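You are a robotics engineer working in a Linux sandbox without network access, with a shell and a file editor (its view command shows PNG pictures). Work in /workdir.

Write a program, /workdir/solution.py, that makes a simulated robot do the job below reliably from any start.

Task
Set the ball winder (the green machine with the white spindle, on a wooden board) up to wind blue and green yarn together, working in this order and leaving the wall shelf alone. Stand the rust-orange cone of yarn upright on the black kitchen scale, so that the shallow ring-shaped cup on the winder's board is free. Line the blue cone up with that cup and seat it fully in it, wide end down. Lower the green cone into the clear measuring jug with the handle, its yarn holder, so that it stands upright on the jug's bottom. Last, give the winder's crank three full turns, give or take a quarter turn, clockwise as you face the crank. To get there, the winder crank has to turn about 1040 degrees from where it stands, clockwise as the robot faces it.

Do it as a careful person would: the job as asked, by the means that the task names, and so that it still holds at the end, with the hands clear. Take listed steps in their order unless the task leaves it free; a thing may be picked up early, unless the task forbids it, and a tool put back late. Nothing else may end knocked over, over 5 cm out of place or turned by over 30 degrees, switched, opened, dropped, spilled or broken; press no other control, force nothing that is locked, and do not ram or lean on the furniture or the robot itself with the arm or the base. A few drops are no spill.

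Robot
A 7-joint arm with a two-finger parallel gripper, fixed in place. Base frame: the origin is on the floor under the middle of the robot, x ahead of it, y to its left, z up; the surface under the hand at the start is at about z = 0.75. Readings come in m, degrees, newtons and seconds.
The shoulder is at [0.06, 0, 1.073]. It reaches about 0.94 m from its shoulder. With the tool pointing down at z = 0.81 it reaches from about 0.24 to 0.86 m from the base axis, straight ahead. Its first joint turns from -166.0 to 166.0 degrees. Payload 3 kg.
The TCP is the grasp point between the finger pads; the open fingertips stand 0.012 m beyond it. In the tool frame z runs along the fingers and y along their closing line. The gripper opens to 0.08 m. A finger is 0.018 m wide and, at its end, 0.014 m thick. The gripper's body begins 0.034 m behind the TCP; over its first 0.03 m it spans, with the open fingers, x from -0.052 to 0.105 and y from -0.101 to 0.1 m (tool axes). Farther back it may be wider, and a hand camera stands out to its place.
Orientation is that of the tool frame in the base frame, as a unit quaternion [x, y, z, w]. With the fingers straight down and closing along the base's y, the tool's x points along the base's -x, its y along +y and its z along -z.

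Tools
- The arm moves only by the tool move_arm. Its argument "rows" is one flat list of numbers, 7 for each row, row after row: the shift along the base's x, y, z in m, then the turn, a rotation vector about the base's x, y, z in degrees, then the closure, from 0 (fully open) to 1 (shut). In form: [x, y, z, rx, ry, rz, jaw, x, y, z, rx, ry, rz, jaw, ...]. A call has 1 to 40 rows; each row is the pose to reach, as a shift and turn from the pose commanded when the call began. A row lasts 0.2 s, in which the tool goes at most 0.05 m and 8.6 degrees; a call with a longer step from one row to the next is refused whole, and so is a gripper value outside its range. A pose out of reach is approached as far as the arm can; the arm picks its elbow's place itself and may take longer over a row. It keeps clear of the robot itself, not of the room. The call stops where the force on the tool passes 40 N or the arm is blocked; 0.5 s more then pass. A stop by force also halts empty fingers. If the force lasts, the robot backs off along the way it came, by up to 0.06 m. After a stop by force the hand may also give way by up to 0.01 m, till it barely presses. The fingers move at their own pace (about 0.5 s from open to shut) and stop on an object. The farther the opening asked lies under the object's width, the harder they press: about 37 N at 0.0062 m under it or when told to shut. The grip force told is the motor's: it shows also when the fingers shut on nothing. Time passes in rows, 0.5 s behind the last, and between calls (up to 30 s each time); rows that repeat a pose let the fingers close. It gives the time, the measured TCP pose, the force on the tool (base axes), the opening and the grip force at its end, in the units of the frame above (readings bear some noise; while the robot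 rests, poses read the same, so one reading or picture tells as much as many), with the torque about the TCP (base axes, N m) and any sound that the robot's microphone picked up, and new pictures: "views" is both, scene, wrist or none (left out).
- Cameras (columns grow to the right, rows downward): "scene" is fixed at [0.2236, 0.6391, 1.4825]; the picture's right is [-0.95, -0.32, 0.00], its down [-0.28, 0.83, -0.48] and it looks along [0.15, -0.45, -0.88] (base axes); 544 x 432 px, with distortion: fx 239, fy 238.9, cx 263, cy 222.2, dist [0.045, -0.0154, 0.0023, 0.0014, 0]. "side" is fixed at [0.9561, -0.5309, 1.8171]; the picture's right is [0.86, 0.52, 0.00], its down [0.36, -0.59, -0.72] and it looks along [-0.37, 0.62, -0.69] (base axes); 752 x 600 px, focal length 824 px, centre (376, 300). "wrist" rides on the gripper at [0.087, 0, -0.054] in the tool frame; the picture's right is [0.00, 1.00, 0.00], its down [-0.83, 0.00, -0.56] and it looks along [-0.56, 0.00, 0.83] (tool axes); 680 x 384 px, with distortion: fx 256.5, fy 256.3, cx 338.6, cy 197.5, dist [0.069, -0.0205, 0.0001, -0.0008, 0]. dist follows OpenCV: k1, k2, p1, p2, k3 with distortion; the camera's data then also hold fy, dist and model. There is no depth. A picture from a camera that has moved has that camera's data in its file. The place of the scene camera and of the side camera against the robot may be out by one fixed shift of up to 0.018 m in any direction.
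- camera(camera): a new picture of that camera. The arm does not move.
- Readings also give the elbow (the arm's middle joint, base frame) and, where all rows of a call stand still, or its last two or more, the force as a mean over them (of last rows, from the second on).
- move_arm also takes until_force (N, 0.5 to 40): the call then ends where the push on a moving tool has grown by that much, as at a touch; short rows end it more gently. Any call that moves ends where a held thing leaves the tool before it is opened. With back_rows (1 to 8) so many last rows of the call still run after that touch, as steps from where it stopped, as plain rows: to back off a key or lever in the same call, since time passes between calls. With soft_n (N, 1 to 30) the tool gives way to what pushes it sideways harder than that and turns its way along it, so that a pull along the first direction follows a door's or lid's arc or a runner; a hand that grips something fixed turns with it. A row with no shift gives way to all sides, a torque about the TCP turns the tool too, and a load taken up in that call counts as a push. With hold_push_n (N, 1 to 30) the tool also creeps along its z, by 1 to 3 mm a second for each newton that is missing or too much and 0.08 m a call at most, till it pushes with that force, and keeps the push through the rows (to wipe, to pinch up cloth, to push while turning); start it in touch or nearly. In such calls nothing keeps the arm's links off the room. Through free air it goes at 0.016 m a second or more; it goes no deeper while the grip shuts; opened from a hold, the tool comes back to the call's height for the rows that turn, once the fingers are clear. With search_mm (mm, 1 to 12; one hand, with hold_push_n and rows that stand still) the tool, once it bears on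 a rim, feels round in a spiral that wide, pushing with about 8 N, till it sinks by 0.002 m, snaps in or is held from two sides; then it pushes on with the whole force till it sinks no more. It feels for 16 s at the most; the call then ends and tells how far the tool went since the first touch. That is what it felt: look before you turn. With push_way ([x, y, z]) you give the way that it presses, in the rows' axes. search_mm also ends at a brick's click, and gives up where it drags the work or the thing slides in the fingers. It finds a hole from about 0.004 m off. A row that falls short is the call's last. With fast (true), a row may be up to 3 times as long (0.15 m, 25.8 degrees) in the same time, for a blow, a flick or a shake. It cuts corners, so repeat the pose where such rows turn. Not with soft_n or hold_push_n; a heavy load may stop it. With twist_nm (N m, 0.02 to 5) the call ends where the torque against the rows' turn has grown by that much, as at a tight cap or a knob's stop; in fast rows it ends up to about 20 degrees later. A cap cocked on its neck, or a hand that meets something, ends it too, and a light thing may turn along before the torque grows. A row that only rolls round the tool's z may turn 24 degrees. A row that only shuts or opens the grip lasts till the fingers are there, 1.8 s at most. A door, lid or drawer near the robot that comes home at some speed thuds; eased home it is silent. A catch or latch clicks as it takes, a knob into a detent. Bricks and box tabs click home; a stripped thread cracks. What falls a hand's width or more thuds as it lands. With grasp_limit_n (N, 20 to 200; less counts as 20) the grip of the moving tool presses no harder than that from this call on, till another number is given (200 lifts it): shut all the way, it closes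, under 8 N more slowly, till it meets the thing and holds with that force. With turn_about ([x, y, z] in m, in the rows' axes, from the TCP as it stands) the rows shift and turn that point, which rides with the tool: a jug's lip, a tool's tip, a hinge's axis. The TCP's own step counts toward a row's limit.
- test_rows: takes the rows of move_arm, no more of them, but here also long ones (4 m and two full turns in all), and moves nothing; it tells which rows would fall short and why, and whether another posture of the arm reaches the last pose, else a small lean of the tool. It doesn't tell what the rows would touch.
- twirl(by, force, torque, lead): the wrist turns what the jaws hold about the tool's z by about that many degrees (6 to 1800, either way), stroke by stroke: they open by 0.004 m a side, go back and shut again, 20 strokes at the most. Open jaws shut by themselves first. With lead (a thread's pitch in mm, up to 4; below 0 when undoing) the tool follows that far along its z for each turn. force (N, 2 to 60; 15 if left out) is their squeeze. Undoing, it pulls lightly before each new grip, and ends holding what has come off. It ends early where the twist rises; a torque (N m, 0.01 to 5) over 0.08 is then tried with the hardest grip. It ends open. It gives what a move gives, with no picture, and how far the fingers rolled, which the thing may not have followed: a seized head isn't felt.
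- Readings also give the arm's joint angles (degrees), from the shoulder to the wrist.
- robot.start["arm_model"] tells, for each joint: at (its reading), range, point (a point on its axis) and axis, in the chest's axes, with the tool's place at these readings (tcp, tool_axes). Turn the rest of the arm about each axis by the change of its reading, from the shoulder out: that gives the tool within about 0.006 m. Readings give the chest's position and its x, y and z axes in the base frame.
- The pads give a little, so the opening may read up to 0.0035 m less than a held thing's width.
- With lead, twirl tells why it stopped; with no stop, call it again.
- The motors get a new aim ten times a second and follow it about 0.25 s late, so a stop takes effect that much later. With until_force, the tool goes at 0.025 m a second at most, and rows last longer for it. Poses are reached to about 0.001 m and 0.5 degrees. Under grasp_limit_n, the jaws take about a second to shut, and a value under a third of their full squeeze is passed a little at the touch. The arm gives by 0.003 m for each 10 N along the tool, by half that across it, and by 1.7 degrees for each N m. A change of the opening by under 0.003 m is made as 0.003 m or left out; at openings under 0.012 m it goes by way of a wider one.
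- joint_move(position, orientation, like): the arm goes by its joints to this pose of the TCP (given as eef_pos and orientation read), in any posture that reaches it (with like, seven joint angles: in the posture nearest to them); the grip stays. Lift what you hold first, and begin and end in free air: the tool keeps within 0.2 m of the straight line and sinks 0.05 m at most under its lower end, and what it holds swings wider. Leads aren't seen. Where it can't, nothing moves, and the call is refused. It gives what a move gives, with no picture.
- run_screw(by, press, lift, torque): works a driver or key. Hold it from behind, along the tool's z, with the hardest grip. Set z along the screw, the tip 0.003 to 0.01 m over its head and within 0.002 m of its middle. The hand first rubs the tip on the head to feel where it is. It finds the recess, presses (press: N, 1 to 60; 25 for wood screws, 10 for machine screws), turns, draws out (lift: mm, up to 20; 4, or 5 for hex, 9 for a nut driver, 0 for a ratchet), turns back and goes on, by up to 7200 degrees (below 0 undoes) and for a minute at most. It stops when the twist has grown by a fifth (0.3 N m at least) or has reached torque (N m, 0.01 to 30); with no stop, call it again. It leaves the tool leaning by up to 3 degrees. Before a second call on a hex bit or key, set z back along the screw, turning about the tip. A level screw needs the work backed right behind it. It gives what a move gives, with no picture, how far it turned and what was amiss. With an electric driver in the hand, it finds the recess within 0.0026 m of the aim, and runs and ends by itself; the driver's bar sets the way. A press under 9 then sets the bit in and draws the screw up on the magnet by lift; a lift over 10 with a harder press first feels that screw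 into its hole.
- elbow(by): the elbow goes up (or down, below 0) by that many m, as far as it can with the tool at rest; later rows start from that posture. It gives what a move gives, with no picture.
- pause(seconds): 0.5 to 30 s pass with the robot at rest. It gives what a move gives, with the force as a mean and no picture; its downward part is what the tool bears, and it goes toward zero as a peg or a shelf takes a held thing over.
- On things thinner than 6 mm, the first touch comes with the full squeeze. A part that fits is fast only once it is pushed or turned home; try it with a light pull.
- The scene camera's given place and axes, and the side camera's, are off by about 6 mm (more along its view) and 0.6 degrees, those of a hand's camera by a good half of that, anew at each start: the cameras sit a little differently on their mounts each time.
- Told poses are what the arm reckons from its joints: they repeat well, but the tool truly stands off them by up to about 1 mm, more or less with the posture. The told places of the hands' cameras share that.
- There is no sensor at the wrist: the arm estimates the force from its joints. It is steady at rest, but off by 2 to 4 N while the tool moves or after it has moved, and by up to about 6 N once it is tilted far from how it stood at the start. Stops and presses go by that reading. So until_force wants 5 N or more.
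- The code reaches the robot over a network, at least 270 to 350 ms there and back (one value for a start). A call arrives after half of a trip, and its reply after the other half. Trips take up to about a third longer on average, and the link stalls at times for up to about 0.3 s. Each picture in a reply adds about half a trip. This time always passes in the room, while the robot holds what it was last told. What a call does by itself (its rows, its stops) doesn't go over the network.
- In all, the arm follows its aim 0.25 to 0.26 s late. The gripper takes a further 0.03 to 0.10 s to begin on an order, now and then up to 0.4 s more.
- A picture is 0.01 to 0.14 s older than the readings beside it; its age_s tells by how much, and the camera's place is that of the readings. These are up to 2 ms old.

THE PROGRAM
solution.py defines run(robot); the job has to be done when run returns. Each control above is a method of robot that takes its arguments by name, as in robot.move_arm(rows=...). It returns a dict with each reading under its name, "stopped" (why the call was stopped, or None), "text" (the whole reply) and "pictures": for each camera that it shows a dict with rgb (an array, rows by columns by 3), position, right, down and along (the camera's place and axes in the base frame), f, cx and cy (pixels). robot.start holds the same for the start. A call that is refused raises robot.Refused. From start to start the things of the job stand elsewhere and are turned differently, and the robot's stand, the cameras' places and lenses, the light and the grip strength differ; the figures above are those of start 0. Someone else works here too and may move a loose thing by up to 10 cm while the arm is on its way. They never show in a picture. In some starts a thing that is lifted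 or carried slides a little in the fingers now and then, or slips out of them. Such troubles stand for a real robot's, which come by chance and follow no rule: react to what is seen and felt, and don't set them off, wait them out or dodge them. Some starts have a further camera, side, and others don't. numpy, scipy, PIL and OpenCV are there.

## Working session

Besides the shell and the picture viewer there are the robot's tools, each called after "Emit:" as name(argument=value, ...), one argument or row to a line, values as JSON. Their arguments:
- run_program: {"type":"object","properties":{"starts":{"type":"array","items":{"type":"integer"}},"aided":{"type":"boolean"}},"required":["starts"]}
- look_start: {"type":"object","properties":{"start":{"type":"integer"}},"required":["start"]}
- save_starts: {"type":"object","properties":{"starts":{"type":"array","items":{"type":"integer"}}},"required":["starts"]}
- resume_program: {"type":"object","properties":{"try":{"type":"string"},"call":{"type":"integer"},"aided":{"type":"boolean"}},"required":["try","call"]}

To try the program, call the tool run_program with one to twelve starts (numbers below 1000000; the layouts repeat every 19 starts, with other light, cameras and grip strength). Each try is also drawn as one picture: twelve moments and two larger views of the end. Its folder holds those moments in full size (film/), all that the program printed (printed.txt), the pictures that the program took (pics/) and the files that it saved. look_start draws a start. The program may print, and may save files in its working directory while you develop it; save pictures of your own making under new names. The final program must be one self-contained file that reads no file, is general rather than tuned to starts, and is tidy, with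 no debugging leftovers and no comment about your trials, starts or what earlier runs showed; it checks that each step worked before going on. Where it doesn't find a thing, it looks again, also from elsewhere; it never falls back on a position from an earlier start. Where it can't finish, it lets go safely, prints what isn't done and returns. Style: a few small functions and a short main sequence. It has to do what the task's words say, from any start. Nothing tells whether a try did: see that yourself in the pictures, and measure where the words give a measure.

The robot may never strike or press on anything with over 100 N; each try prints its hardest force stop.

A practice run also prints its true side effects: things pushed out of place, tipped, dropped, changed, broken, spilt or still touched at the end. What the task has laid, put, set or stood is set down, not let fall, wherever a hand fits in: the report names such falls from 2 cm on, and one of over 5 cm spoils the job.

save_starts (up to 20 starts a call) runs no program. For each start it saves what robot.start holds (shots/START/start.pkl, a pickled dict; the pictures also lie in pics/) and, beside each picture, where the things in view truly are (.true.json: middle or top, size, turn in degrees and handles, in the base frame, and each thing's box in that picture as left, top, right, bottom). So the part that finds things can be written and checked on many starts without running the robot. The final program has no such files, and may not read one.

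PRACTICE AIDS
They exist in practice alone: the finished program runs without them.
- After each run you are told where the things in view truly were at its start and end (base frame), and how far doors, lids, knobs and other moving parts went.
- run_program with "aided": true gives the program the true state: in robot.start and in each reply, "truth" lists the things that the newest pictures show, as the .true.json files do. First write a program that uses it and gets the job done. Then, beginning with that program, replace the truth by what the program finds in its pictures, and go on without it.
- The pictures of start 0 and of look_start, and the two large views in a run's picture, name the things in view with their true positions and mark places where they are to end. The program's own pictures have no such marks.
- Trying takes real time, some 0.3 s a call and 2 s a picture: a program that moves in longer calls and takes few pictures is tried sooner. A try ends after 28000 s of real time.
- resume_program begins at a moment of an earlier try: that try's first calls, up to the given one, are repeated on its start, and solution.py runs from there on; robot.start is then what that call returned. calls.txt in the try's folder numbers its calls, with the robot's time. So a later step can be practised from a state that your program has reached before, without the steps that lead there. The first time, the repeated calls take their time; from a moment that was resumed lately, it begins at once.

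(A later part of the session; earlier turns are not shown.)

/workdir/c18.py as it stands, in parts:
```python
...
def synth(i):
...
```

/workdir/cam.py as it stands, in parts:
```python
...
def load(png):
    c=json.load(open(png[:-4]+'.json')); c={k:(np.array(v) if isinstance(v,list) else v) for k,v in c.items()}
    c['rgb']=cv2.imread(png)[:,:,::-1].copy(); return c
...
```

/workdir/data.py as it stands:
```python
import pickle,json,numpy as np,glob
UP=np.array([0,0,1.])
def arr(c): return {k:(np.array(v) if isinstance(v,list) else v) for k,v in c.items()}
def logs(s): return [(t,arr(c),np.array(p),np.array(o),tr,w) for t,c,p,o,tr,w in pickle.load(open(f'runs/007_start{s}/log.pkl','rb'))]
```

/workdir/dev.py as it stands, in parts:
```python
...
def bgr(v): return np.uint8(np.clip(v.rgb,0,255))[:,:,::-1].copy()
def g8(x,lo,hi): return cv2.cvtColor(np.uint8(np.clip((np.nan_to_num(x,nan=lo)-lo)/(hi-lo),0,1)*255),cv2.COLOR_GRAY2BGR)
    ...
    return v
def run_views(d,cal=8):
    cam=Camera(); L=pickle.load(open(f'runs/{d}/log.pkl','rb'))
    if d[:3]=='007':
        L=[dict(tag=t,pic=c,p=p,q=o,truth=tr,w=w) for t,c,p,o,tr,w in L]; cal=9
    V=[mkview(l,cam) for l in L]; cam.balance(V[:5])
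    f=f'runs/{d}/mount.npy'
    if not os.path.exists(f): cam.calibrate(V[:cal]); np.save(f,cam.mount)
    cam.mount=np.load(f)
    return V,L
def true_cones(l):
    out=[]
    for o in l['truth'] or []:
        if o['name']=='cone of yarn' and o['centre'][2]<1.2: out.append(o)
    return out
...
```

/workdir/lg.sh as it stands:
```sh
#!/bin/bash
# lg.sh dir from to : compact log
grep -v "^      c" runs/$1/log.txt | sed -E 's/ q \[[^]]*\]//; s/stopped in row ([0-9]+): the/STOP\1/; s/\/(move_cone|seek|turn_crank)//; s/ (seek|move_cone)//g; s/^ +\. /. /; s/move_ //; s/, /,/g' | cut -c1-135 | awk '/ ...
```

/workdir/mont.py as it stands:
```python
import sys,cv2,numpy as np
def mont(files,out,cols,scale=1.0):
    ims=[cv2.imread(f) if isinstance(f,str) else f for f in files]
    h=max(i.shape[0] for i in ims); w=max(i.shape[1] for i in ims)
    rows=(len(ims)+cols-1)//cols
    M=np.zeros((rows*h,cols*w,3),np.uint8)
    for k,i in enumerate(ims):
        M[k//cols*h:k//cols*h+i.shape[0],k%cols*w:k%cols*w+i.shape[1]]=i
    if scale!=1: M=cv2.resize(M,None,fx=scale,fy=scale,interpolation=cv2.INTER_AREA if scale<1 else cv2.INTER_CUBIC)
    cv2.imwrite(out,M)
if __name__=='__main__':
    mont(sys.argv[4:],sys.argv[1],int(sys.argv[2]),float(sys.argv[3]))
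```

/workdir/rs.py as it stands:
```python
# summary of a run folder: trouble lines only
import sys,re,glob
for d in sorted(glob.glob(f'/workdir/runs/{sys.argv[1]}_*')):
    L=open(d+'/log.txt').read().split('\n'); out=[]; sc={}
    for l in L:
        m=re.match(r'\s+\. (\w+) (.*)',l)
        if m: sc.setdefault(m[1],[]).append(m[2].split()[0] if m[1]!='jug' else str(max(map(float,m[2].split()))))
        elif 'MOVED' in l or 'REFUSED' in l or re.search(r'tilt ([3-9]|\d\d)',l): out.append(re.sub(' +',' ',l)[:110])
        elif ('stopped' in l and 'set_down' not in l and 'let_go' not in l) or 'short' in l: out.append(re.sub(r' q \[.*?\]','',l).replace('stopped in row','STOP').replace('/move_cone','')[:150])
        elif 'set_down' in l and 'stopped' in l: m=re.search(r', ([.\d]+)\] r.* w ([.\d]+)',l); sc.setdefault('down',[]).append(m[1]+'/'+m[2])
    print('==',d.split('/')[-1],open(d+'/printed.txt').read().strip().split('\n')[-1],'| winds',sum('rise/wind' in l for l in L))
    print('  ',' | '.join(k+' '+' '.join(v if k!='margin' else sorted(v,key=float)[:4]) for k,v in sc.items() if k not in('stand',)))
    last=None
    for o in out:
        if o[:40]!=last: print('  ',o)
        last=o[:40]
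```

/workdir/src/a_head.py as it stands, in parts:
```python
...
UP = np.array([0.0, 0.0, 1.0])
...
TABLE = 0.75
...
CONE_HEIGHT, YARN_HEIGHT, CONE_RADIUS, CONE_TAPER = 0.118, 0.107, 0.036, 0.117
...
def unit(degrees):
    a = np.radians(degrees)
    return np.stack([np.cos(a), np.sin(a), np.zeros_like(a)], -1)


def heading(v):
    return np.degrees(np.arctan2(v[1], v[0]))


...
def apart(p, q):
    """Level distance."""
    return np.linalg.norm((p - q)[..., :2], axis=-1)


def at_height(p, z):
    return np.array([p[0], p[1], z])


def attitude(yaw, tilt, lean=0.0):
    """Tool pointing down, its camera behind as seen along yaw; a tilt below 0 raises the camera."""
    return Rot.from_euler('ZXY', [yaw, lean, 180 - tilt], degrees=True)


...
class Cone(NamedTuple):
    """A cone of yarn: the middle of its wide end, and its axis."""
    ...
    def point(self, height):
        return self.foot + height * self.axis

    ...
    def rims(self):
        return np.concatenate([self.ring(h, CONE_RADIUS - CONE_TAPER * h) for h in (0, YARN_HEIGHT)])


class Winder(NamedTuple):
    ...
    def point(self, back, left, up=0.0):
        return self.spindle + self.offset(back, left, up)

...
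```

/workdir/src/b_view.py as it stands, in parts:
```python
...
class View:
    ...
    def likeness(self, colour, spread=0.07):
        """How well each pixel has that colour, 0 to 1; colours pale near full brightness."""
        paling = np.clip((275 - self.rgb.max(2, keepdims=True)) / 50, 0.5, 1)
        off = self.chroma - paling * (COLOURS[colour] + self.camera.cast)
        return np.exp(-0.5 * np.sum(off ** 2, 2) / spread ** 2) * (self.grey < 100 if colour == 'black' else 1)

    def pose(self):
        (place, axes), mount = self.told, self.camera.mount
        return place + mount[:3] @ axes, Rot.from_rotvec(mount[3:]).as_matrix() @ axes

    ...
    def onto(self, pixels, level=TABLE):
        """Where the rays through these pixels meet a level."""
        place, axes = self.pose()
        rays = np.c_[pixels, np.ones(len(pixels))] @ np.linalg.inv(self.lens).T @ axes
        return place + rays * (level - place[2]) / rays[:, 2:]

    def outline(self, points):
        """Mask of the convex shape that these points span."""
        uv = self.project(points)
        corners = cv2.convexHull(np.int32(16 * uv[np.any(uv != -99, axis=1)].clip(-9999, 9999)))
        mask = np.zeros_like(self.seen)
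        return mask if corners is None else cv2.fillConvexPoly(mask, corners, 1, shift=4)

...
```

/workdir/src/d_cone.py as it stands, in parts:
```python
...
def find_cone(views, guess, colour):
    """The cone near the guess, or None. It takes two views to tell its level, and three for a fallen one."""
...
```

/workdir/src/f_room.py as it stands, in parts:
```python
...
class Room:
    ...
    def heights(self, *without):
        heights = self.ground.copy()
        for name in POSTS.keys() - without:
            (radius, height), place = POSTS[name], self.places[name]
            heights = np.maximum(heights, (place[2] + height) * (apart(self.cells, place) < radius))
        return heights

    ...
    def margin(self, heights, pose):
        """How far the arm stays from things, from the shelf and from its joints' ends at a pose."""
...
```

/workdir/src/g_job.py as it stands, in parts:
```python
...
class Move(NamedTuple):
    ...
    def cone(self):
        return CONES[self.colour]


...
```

```bash
cd /workdir; python3 rs.py 014; ./lg.sh 014_start17 14 70
```

```text
== 014_start0 calls 197 pics 43 clock 481.6 cpu 41 | winds 3
   winder 0.54 0.71 | pan 0.72 0.78 0.86 0.42 0.79 | jug 0.19 0.41 0.33 0.34 | margin 15.05 15.05 15.53 17.0 | down 0.861/0.0531 0.858/0.0536 0.861/0.0512 | cup 0.72 0.57 0.68 | knob 42.0 180.0 177.0 13.0
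== 014_start11 calls 165 pics 38 clock 372.4 cpu 30 | winds 1
   winder 0.54 0.71 | pan 0.79 0.83 0.86 0.39 0.79 | jug 0.23 0.43 0.28 0.36 | margin 5.57 7.72 9.98 11.05 | down 0.862/0.0533 0.858/0.0536 0.861/0.0515 | cup 0.74 0.57 0.69 | knob 39.0 17.0
== 014_start17 calls 127 pics 40 clock 287.5 cpu 37 | winds 0
   winder 0.63 0.72 | pan 0.82 0.84 0.88 0.87 0.88 0.86 0.86 0.86 0.86 0.87 | jug 0.23 | margin -1000.0 -1000.0 -1000.0 -1000.0 | fallen 1.54 1.48 1.47 1.48 1.48 1.47
   8 joint_move REFUSED it found no way there; nothing moved
   9 t13 move_ 7 swing/travel/sweep [-0.089, 0.267, 1.15] r0.31 tw-0 ti-8 w 0.08 F [0.9, 0.6, -0.9]  out of reach, approached as far as the arm can: row 
   29 t63 move_ 38 carry/deliver [0.63, 0.631, 0.896] r0.85 tw188 ti-33 w 0.0 F [-0.1, 0.4, 0.7] STOP 7: the held thing left the tool; the commanded pose
    cone [0.658 0.64 0.829] tilt 15 yaw -45.0 rel [ 470. -194. -181.]
    cone [0.656 0.642 0.829] tilt 15 yaw -45.0 rel [ 11. -9. -30.]
   43 t94 move_ 34 carry/deliver [0.624, 0.637, 0.936] r0.85 tw180 ti-33 w 0.0 F [-1.4, 1.3, 0.2] STOP 5: the held thing left the tool; the commanded pos
    cone [0.581 0.711 0.779] tilt 96 yaw -172.0 rel [ 394. -123. -231.]
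   57 t124 move_ 14 travel/move_to/pick [0.489, 0.634, 0.94] r0.77 tw80 ti-45 w 0.08 F [-4.7, -0.5, 1.7]  out of reach, approached as far as the arm can:
    cone [0.581 0.711 0.779] tilt 96 yaw -172.0 rel [ 421. -139. -231.]
   71 t156 move_ 14 travel/move_to/pick [0.487, 0.635, 0.94] r0.77 tw81 ti-47 w 0.08 F [-5.3, 0.6, 1.8]  out of reach, approached as far as the arm can: 
    cone [0.581 0.711 0.779] tilt 96 yaw -172.0 rel [ 421. -138. -231.]
   85 t188 move_ 14 travel/move_to/pick [0.485, 0.631, 0.939] r0.76 tw80 ti-48 w 0.08 F [-4.0, 0.5, 0.8]  out of reach, approached as far as the arm can:
    cone [0.581 0.711 0.779] tilt 96 yaw -172.0 rel [ 420. -140. -231.]
   99 t220 move_ 14 travel/move_to/pick [0.484, 0.63, 0.939] r0.76 tw80 ti-50 w 0.08 F [-3.2, -0.1, 1.5]  out of reach, approached as far as the arm can:
    cone [0.581 0.711 0.779] tilt 96 yaw -172.0 rel [ 420. -139. -231.]
   113 t253 move_ 14 travel/move_to/pick [0.485, 0.631, 0.939] r0.76 tw80 ti-47 w 0.08 F [-3.3, -0.3, 1.4]  out of reach, approached as far as the arm ca
    cone [0.581 0.711 0.779] tilt 96 yaw -172.0 rel [ 420. -139. -231.]
   127 t288 move_ 14 travel/move_to/pick [0.485, 0.634, 0.939] r0.76 tw80 ti-46 w 0.08 F [-2.1, 1.9, 1.3]  out of reach, approached as far as the arm can
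14 t24 joint 0 swing/travel/sweep [0.326,0.482,1.07] r0.55 tw180 ti-45 w 0.08 F [-1.2,0.5,0.3]  
15 PIC 4 sweep survey
16 t27 joint 0 swing/travel/sweep [0.471,0.366,1.07] r0.55 tw180 ti-45 w 0.08 F [-1.1,0.0,0.0]  
17 PIC 5 sweep survey . winder 0.72 0.36 . pan 0.84 . jug 0.23 0.23 0.03 0.03 . stand 0.9 0.7 . stand 0.92 0.77 . margin 17.84 6.0 . margin 86.96 1.0
18 t39 15 move_to/look_down [0.19,0.83,1.01] r0.84 tw180 ti-34 w 0.08 F [-1.5,0.7,1.6]  
19 PIC 6 look_down . pan 0.88 . margin 15.95 2.0
20 t44 15 move_to/look_down [0.684,0.578,0.98] r0.85 tw180 ti-34 w 0.08 F [-1.4,2.1,0.8]  
21 PIC 7 look_down . margin 42.25 1.0
22 t46 4 move_to/look_down [0.574,0.609,1.01] r0.80 tw180 ti-34 w 0.08 F [-1.6,0.2,1.6]  
23 PIC 8 look_down . stand 0.6 0.71 . stand 0.88 0.76 . margin 20.27 3.0
24 t50 6 move_to/pick [0.716,0.606,0.919] r0.89 tw190 ti-33 w 0.08 F [-0.9,1.0,2.6]  
25 PIC 9 still_there pick . stand 0.83 0.83
26 t54 3 pick [0.716,0.606,0.859] r0.89 tw190 ti-33 w 0.08 F [1.6,1.3,1.9]  
27 PIC 10 still_there pick . stand 0.78 0.81
28 t56 4 grip/pick [0.716,0.606,0.859] r0.89 tw190 ti-33 w 0.0531 F [-1.2,0.5,-0.4]  
29 t63 38 carry/deliver [0.63,0.631,0.896] r0.85 tw188 ti-33 w 0.0 F [-0.1,0.4,0.7] STOP7 held thing left the tool; the commanded pose 
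30 t66 3 rise [0.629,0.631,0.94] r0.85 tw189 ti-33 w 0.0 F [-0.3,1.9,1.3]  
31 t68 4 grip/look_down [0.629,0.631,0.94] r0.85 tw189 ti-33 w 0.08 F [-0.3,2.0,1.4]   . margin 86.95 1.0
32 t71 14 move_to/look_down [0.188,0.834,1.01] r0.84 tw180 ti-34 w 0.08 F [0.6,-0.2,0.5]  
33 PIC 11 look_down . pan 0.87 . margin 33.67 1.0
34 t76 13 move_to/look_down [0.602,0.6,1.01] r0.81 tw180 ti-34 w 0.08 F [-1.3,0.6,0.4]  
35 PIC 12 look_down . margin 68.71 1.0
36 t78 4 move_to/look_down [0.488,0.622,1.01] r0.76 tw180 ti-34 w 0.08 F [0.1,0.4,0.2]  
37 PIC 13 look_down . stand 0.7 0.68 . stand 0.91 0.74 . margin 30.14 1.0
38 t82 6 move_to/pick [0.647,0.651,0.918] r0.88 tw180 ti-33 w 0.08 F [0.4,2.2,1.1]  
39 PIC 14 still_there pick . stand 0.83 0.82
40 t86 3 pick [0.645,0.651,0.859] r0.88 tw180 ti-33 w 0.08 F [1.0,0.5,1.8]  
41 PIC 15 still_there pick . stand 0.78 0.74
42 t88 4 grip/pick [0.646,0.652,0.865] r0.88 tw180 ti-33 w 0.0546 F [-0.3,-0.3,7.8]  
43 t94 34 carry/deliver [0.624,0.637,0.936] r0.85 tw180 ti-33 w 0.0 F [-1.4,1.3,0.2] STOP5 held thing left the tool; the commanded pose
44 t96 2 rise [0.625,0.638,0.94] r0.85 tw180 ti-33 w 0.0 F [-0.2,0.4,1.0]  
45 t98 4 grip/look_down [0.625,0.638,0.94] r0.85 tw180 ti-33 w 0.08 F [-0.3,0.4,1.1]   . margin 86.95 1.0
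46 t102 14 move_to/look_down [0.187,0.834,1.01] r0.84 tw180 ti-34 w 0.08 F [-0.3,0.5,1.1]  
47 PIC 16 look_down . pan 0.88 . margin 32.61 1.0
48 t106 13 move_to/look_down [0.597,0.606,1.01] r0.81 tw180 ti-34 w 0.08 F [-1.0,0.6,1.2]  
49 PIC 17 look_down . margin 68.71 1.0
50 t109 4 move_to/look_down [0.483,0.627,1.01] r0.76 tw180 ti-34 w 0.08 F [0.0,1.1,0.8]  
51 PIC 18 look_down . stand 0.51 0.51 . stand 0.51 0.53 . margin 68.71 1.0
52 t112 6 move_to/look_down [0.631,0.496,1.009] r0.76 tw180 ti-34 w 0.08 F [-1.6,2.5,1.1]  
53 PIC 19 look_down . stand 0.36 0.61 . stand 0.31 0.62 . fallen 1.54 . margin -1000.0 5.0
54 t116 7 travel/move_to/pick [0.513,0.394,1.04] r0.60 tw180 ti-34 w 0.08 F [-0.5,0.1,0.2]  
55 t119 joint 0 swing/travel/move_to [0.441,0.472,1.04] r0.61 tw132 ti-15 w 0.08 F [-3.4,1.5,0.4]  
56 t122 joint 0 swing/travel/move_to [0.395,0.498,1.04] r0.60 tw80 ti-44 w 0.08 F [-3.7,2.6,0.3]  
57 t124 14 travel/move_to/pick [0.489,0.634,0.94] r0.77 tw80 ti-45 w 0.08 F [-4.7,-0.5,1.7]  out of reach,approached as far as the arm  . margin 49.02 13.0
58 t128 10 travel/move_to/look_down [0.395,0.498,1.04] r0.60 tw80 ti-44 w 0.08 F [-4.6,0.2,1.8]  
59 t130 joint 0 swing/travel/move_to [0.13,0.596,1.04] r0.60 tw133 ti-34 w 0.08 F [-1.0,-0.4,1.0]  
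60 t133 10 travel/move_to/look_down [0.16,0.85,1.01] r0.86 tw133 ti-34 w 0.08 F [-1.6,0.9,0.5]  
61 PIC 20 look_down . pan 0.86 . margin 29.43 14.0
62 t138 14 move_to/look_down [0.593,0.639,0.981] r0.83 tw180 ti-34 w 0.08 F [0.5,0.1,1.1]  
63 PIC 21 look_down . margin 66.74 1.0
64 t140 4 move_to/look_down [0.478,0.657,1.01] r0.78 tw180 ti-34 w 0.08 F [-0.8,1.1,0.3]  
65 PIC 22 look_down . stand 0.56 0.54 . stand 0.42 0.58 . margin 54.6 1.0
66 t144 6 move_to/look_down [0.631,0.53,1.01] r0.78 tw180 ti-34 w 0.08 F [0.5,2.2,-0.3]  
67 PIC 23 look_down . stand 0.37 0.59 . stand 0.31 0.66 . fallen 1.48 . margin -1000.0 5.0
68 t148 8 travel/move_to/pick [0.499,0.408,1.039] r0.60 tw180 ti-34 w 0.08 F [-1.5,1.6,0.0]  
69 t151 joint 0 swing/travel/move_to [0.427,0.48,1.04] r0.60 tw133 ti-15 w 0.08 F [-1.4,1.0,0.1]  
70 t154 joint 0 swing/travel/move_to [0.394,0.498,1.04] r0.60 tw81 ti-47 w 0.08 F [-3.6,-1.0,-0.1]  
```

View /workdir/runs/014_start17/film.png

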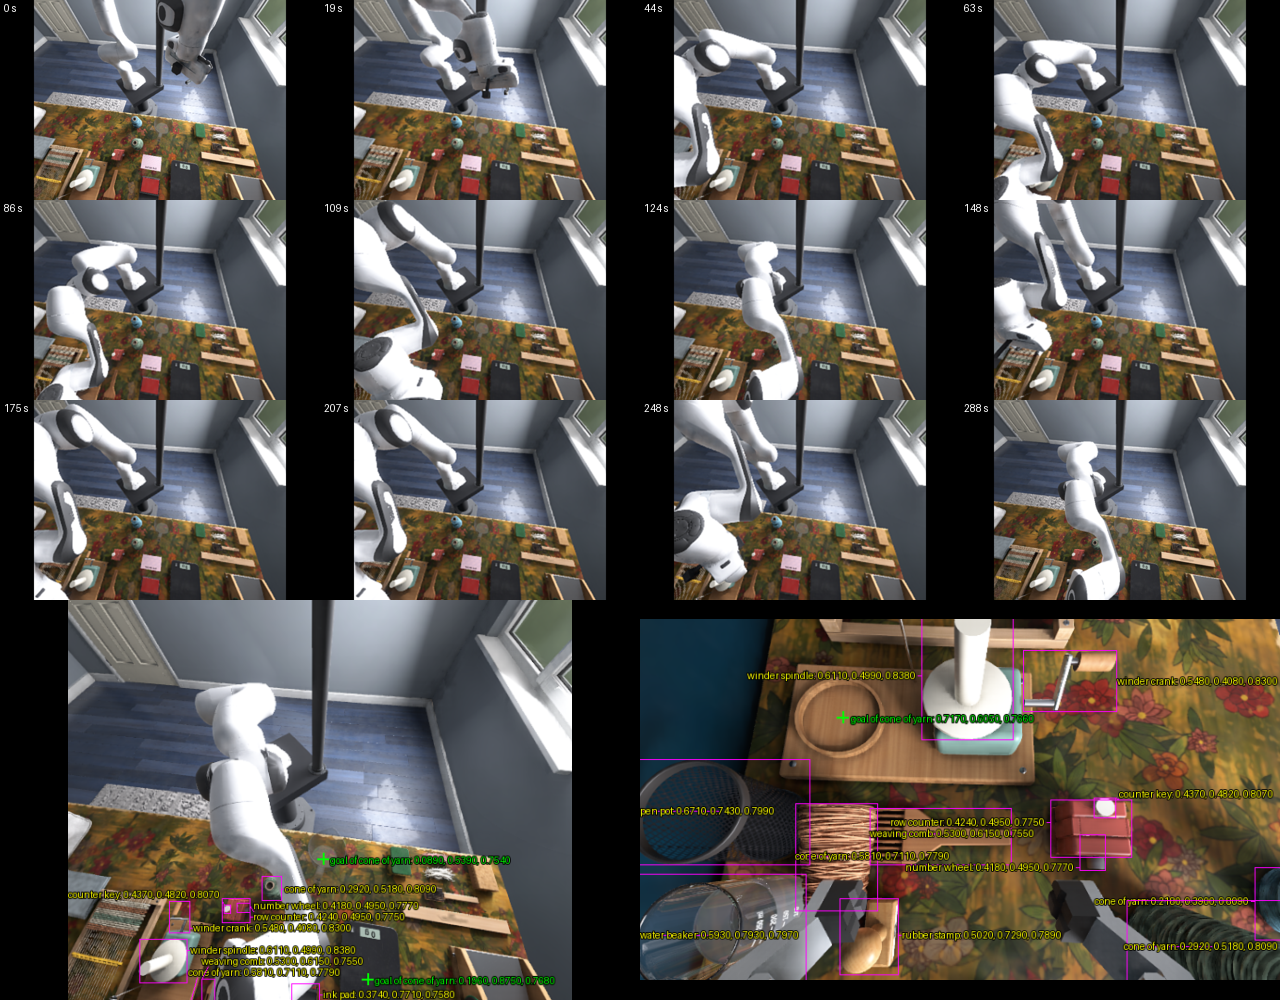

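```bash
cd /workdir && grep -A12 "held thing left" runs/01[0-4]*/log.txt | grep -E "held thing|cone .*tilt" | sed -E 's/ q \[[^]]*\]//; s/F \[[^]]*\]//; s/: the held.*//; s/runs.//; s/.log.txt//' | awk '/stopped/{print; n=0; next} n<1{print; n++}' | cut -c1-150; cat > c19.py <<'E'
from dev import *
V,L=run_views('014_start17')
ims=[]
for k in (12,13,14,17,18,19):
    v=V[k]; ims+=[bgr(v),g8(v.likeness('rust'),0,1)]
mont(ims,'v/a.png',4)
E
python3 - <<'E'
import pickle
L=pickle.load(open('/workdir/runs/014_start17/log.pkl','rb')); print([(i,l['who'][:2]) for i,l in enumerate(L[:8])])
E
sed -i 's/def run_views(d,cal=8):/def run_views(d,cal=None):/; s/    V=\[mkview(l,cam) for l in L\]; cam.balance(V\[:5\])/    cal=cal or (sum("survey" in l["who"] for l in L[:9]) if "who" in L[0] else 8) or 8\n    V=[mkview(l,cam) for l in L]; cam.balance(V[:cal-3])/' dev.py; python3 c19.py
```

```text
011_start10:27 t55 move_ 38 carry/deliver/move_cone [0.854, -0.25, 0.905] r0.83 tw189 ti-33 w 0.0  stopped in row 5
011_start10-      cone [ 0.878 -0.285  0.825] tilt 0 yaw -91.0 rel [ 210. -547. -184.]
012_start10:80 t169 move_ 16 carry/deliver/move_cone [0.401, 0.082, 1.006] r0.35 tw8 ti-0 w 0.0  stopped in row 7
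012_start10-      cone [0.71  0.283 0.827] tilt 0 yaw -58.0 rel [ 323.   -7. -183.]
012_start10:93 t191 move_ 16 carry/deliver/move_cone [0.406, 0.095, 1.021] r0.36 tw16 ti0 w 0.0  stopped in row 8
012_start10-      cone [0.71  0.283 0.827] tilt 0 yaw -58.0 rel [ 322.   -7. -183.]
013_start1:62 t130 move_ 27 carry/deliver/move_cone [0.174, -0.528, 0.971] r0.54 tw165 ti-33 w 0.0  stopped in row 9
013_start1-      cone [ 0.628 -0.305  0.827] tilt 0 yaw -53.0 rel [ 284.  480. -122.]
013_start1:78 t162 move_ 25 carry/deliver/move_cone [0.301, -0.64, 0.952] r0.68 tw156 ti-33 w 0.0  stopped in row 14
013_start1-      cone [ 0.628 -0.305  0.827] tilt 0 yaw -53.0 rel [ 285.  480. -123.]
013_start1:101 t209 move_ 10 travel/put_aside/move_cone [0.412, -0.431, 0.902] r0.56 tw215 ti17 w 0.0  stopped in row 4
013_start1-      cone [ 0.628 -0.305  0.827] tilt 0 yaw -53.0 rel [ 286.  481. -123.]
013_start14:136 t310 move_ 31 carry/deliver/move_cone [0.364, -0.798, 0.952] r0.85 tw190 ti-33 w 0.0  stopped in row 6
014_start17:29 t63 move_ 38 carry/deliver/move_cone [0.63, 0.631, 0.896] r0.85 tw188 ti-33 w 0.0  stopped in row 7
014_start17-      cone [0.658 0.64  0.829] tilt 15 yaw -45.0 rel [ 470. -194. -181.]
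014_start17:43 t94 move_ 34 carry/deliver/move_cone [0.624, 0.637, 0.936] r0.85 tw180 ti-33 w 0.0  stopped in row 5
014_start17-      cone [0.581 0.711 0.779] tilt 96 yaw -172.0 rel [ 394. -123. -231.]
[(0, ['sweep', 'overview']), (1, ['sweep', 'overview']), (2, ['sweep', 'overview']), (3, ['sweep', 'survey']), (4, ['sweep', 'survey']), (5, ['sweep', 'survey']), (6, ['look_down', 'seek']), (7, ['look_down', 'seek'])]
```

View /workdir/v/a.png

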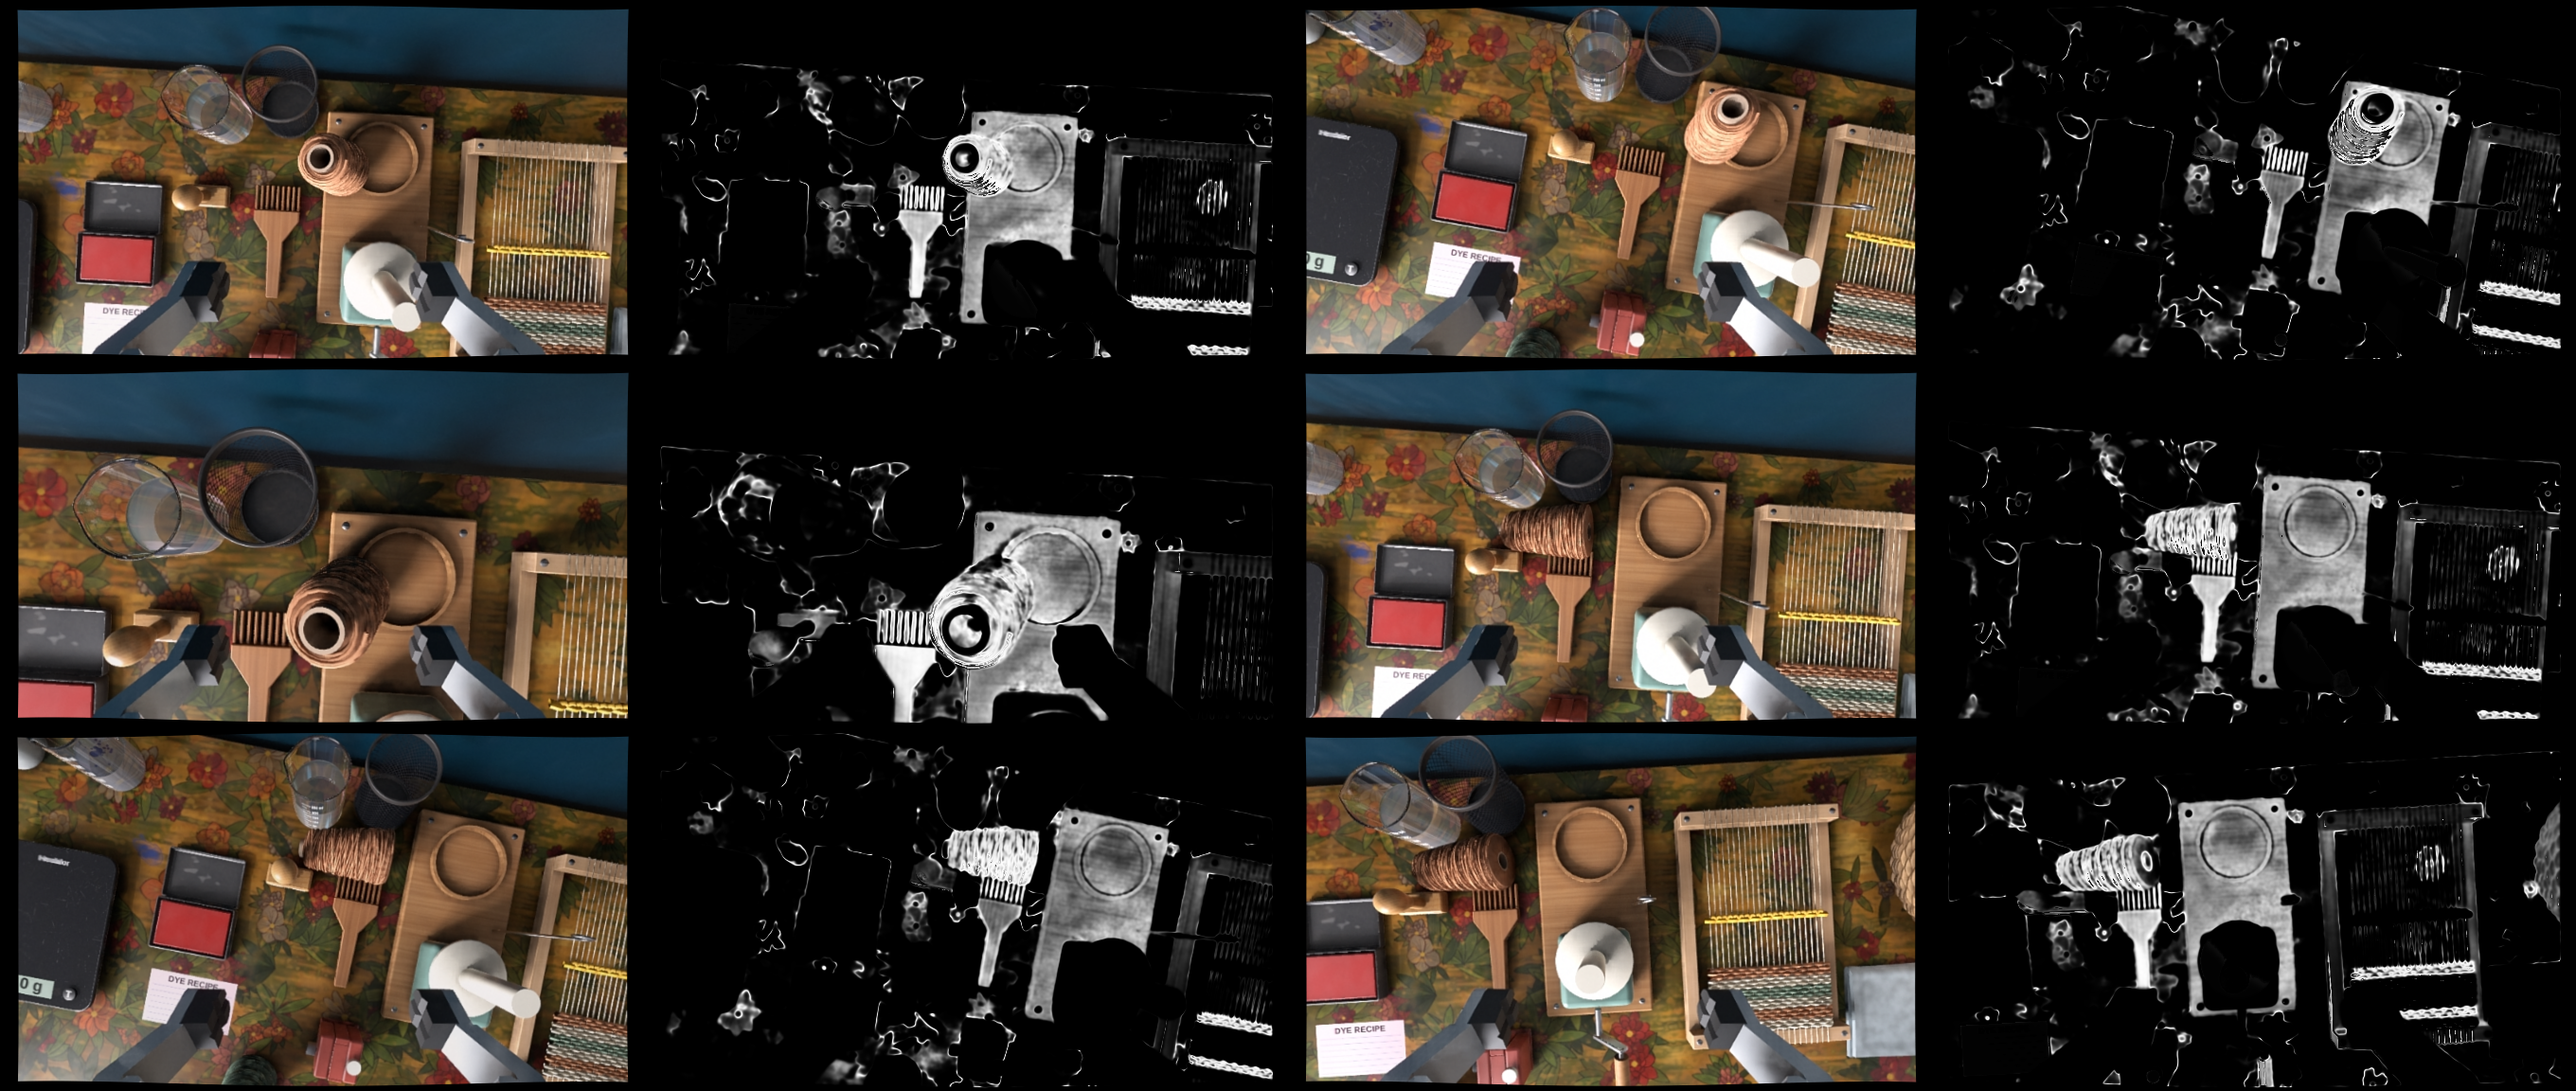

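```bash
cd /workdir && cat > c19.py <<'E'
from dev import *
def rough(v):
    hp=np.abs(v.shade-cv2.GaussianBlur(v.shade,(0,0),1.5))
    return cv2.medianBlur(np.uint8(np.clip(hp*2000,0,255)),9)/2000
ims=[]
for d,ks,col in (('014_start17',(12,13,14,19),'rust'),('014_start0',(9,10),'rust'),('014_start11',(9,10),'rust'),('013_start1',(9,10),'rust'),('012_start10',(9,10),'rust')):
    V,L=run_views(d)
    for k in ks:
        v=V[k]; r=rough(v); ims+=[x[:300,170:520] for x in (bgr(v),cv2.applyColorMap(g8(r*(v.likeness(col)>.17),0,.05),cv2.COLORMAP_JET))]
mont(ims,'v/a.png',6)
E
python3 c19.py
```

```text
(no output)
```

View /workdir/v/a.png

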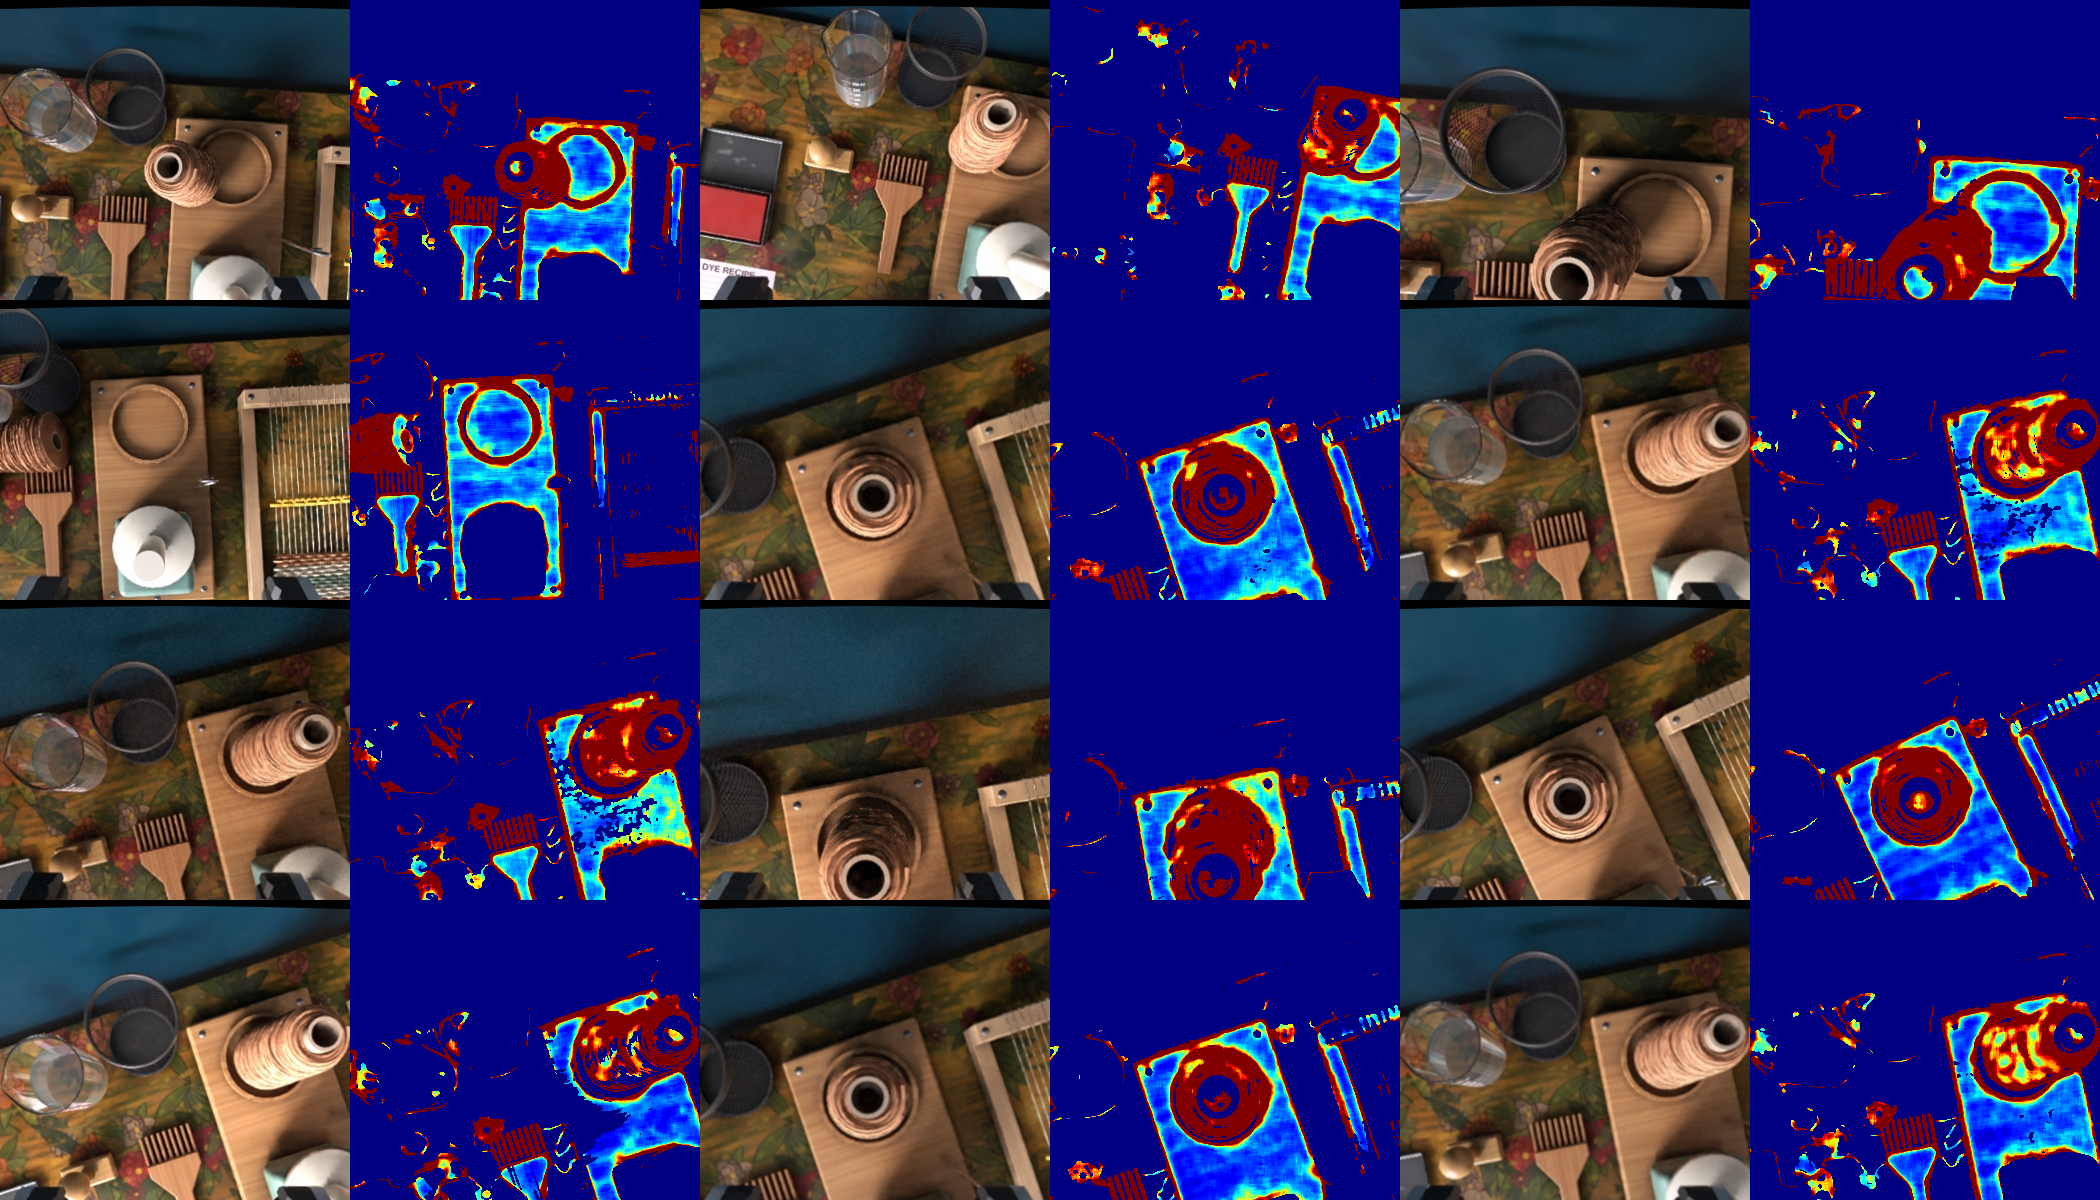

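```bash
cd /workdir && cat > c20.py <<'E'
from dev import *
import dev
dev.DEBUG=lambda *a:None
def yarn(v,colour,at):
    fine=np.abs(v.shade-cv2.GaussianBlur(v.shade,(0,0),1.5))>0.025
    rough=cv2.blur(np.float32(fine),(9,9))>0.45
    area=0.006*(v.lens[0,0]/np.linalg.norm(v.pose()[0]-at))**2
    return np.clip(6*v.likeness(colour)*rough-1,-1,1)*v.seen/area
def lean(views,cone,colour):
    Y=[yarn(v,colour,cone.point(.05)) for v in views]; top=cone.point(CONE_HEIGHT); out=[]
    for t,h in [(0,0)]+list(itertools.product((5,10,15,20,25),range(0,360,20))):
        ax=UP*np.cos(np.radians(t))+unit(h)*np.sin(np.radians(t)); c=Cone(top-CONE_HEIGHT*ax,ax)
        out.append((np.mean([np.vdot(y,v.outline(c.rims())) for v,y in zip(views,Y)]),t,h))
    b=max(out); return f'{colour[0]} {out[0][0]:.2f}+{b[0]-out[0][0]:.2f}@{b[1]},{b[2]}'
for d in sys.argv[1:]:
    V,L=run_views(d); res=[]
    for k in range(len(L)-1):
        if L[k]['who'][0]=='look_down' and L[k+1]['who'][0]=='look_down' and (k+2>=len(L) or L[k+2]['who'][0]!='look_down' or 'cone' in str(1)) or (L[k]['who'][0]=='look_down' and L[k+1]['who'][0]=='look_down'):
            place,axes=V[k].pose(); g=V[k].onto(np.array([[338,197.]]))[0]
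            for colour in('rust','blue','green'):
                if not any(apart(np.array(o['centre']),g)<.06 for o in true_cones(L[k])): continue
                c=find_cone(V[k:k+2],g,colour)
                if c and apart(c.foot,g)<.06:
                    o=min(true_cones(L[k]),key=lambda o:apart(np.array(o['centre']),c.foot))
                    res.append(f"{k}:"+lean(V[k:k+2],c,colour)+(f" TRUE{o['tilt']}" if o['tilt'] else ''))
    print(d,' | '.join(res))
E
python3 c20.py 014_start17 014_start0 014_start11 013_start1 013_start14 012_start10
```

```text
014_start17 7:r 0.49+0.06@15,220 | 12:r 0.15+0.36@20,140 TRUE15
014_start0 9:r 0.55+0.02@10,220 | 14:r 0.21+0.00@0,0 | 15:r 0.39+0.00@0,0 | 18:b 0.42+0.00@0,0 | 23:b 0.13+0.00@5,60 | 24:b 0.37+0.00@0,0 | 27:g 0.41+0.00@0,0 | 32:g 0.22+0.00@0,0 | 33:g 0.32+0.04@5,220
014_start11 8:r 0.53+0.02@15,140 | 13:r 0.23+0.00@0,0 | 14:r 0.40+0.00@0,0 | 17:b 0.34+0.00@0,0 | 22:b 0.13+0.00@5,220 | 23:b 0.35+0.00@0,0 | 26:g 0.55+0.00@0,0 | 31:g 0.23+0.00@0,0 | 32:g 0.40+0.02@5,80
013_start1 9:r 0.33+0.14@15,140 | 14:r 0.26+0.00@0,0 | 15:r 0.33+0.00@0,0 | 18:b 0.35+0.00@0,0 | 23:b 0.41+0.00@0,0 | 42:b 0.36+0.00@0,0 | 47:b 0.13+0.00@0,0 | 48:b 0.37+0.00@0,0 | 51:b 0.12+0.00@5,240 | 52:b 0.17+0.00@0,0 | 55:b 0.12+0.01@5,240 | 56:b 0.25+0.00@0,0
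013_start14 9:r 0.51+0.09@10,140 | 13:r 0.47+0.10@10,140 | 17:r 0.49+0.09@10,140 | 21:r 0.51+0.08@10,140 | 25:r 0.52+0.07@10,160 | 29:r 0.49+0.09@10,140 | 33:r 0.48+0.09@10,160 | 37:r 0.56+0.07@10,160
012_start10 9:r 0.54+0.03@10,180 | 14:r 0.22+0.00@0,0 | 15:r 0.35+0.00@0,0 | 18:b -0.02+0.00@0,0 | 23:b 0.13+0.01@5,20 | 24:b 0.27+0.00@0,0 | 27:g 0.38+0.00@0,0 | 32:g 0.48+0.00@0,0 | 37:g 0.40+0.00@0,0 | 42:g 0.22+0.00@0,0 | 43:g 0.27+0.02@5,160
```

```bash
cd /workdir && cat > c21.py <<'E'
from c18 import *
from multiprocessing import Pool
def best(r,H,cone,tilts,rolls,skews,h=.092):
    b=(-1,)
    for skew,roll,tilt in itertools.product(skews,rolls,tilts):
        t=Rot.from_rotvec(skew*UP,degrees=True)*cone.turn*attitude(heading(cone.axis)+180*(tilt<0)+roll,tilt); p=cone.point(h)
        m=r.margin(H,(p,t))
        if m>b[0]: m=min(m,r.margin(H,(p+.06*UP,t)))
        if m>b[0]: b=(m,tilt,roll,skew)
        if m>.004: break
    return b
def job(i):
    r,S=synth(i); r.places['rust cone']=S['pan']; H=r.heights('rust cone'); out=[]
    for u,v in ((.13,.15),(.08,.16),(.03,.2),(.02,.3),(-.05,.27),(0.03,.45),(-.15,.1)):
        row=[]
        for hd in range(0,360,45):
            ax=unit(heading(S['U'])+hd)*np.cos(.117)-UP*.117; mid=at_height(S['piv']+u*S['U']+v*S['V'],TABLE+.03); c=Cone(mid-.055*ax,ax)
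            a=best(r,H,c,(55,65,75,-70,-80),(0,),(0,))[0]>0
            b=a or best(r,H,c,(55,65,75,-55,-70,-80,-90,-100),(0,10,-10,18,-18),(0,15,-15,30,-30))[0]>0
            d=b or best(r,H,c,(90,105,120,135,-115,-130),(0,10,-10,18,-18),(0,15,-15,30,-30))[0]>0
            row.append('A' if a else 'b' if b else '2' if d else '.')
        out.append(''.join(row))
    return f'{i:2d} '+' '.join(out)
if __name__=='__main__':
    for l in Pool(2).map(job,(0,1,4,6,10,11,16,17)): print(l)
E
time OMP_NUM_THREADS=1 python3 c21.py
```

```text
 0 222bAAA2 22bAbAbb bbAAAbbb AAAAAAbA AAAAAAAb AAAbbAAA 2bbbbAb2
 1 222bAAA2 22bAbAbA bbAAAbbb AAAAAAbA AAAAAAAb AAAAbAAA .2bA2...
 4 222bAAA2 b2bbbAAb bbbbbbbb AAAbbbAA AA....Ab bbAAbbAA .b.AAb..
 6 222bAbA2 22bAAAbb AAAAAbbb AAAAAAAA AAAAAAAb bbbAAAAA .b2bbAb.
10 222bAAA2 22bAbAbb AbAAAbbb AAAAAAAA AAAAAAAb AAAAAAAA .bbAAAb.
11 222bAAb2 22bAbAAb bbAAAbbb AAAAAAAA AAAAbAAb AAAbbAAA 2bbAAAb2
16 222bAAA2 22bAbAbb AbAAAbbb AAAAAAAA AAAAAAAb AAAAAAAA ..bb....
17 222bAbb. 22bAAAAb bbAAAbbb bbAAbAAA AAAbbbbb 222bbAAb 22bbAAb2
real	1m7.448s
user	2m3.643s
sys	0m0.196s
```

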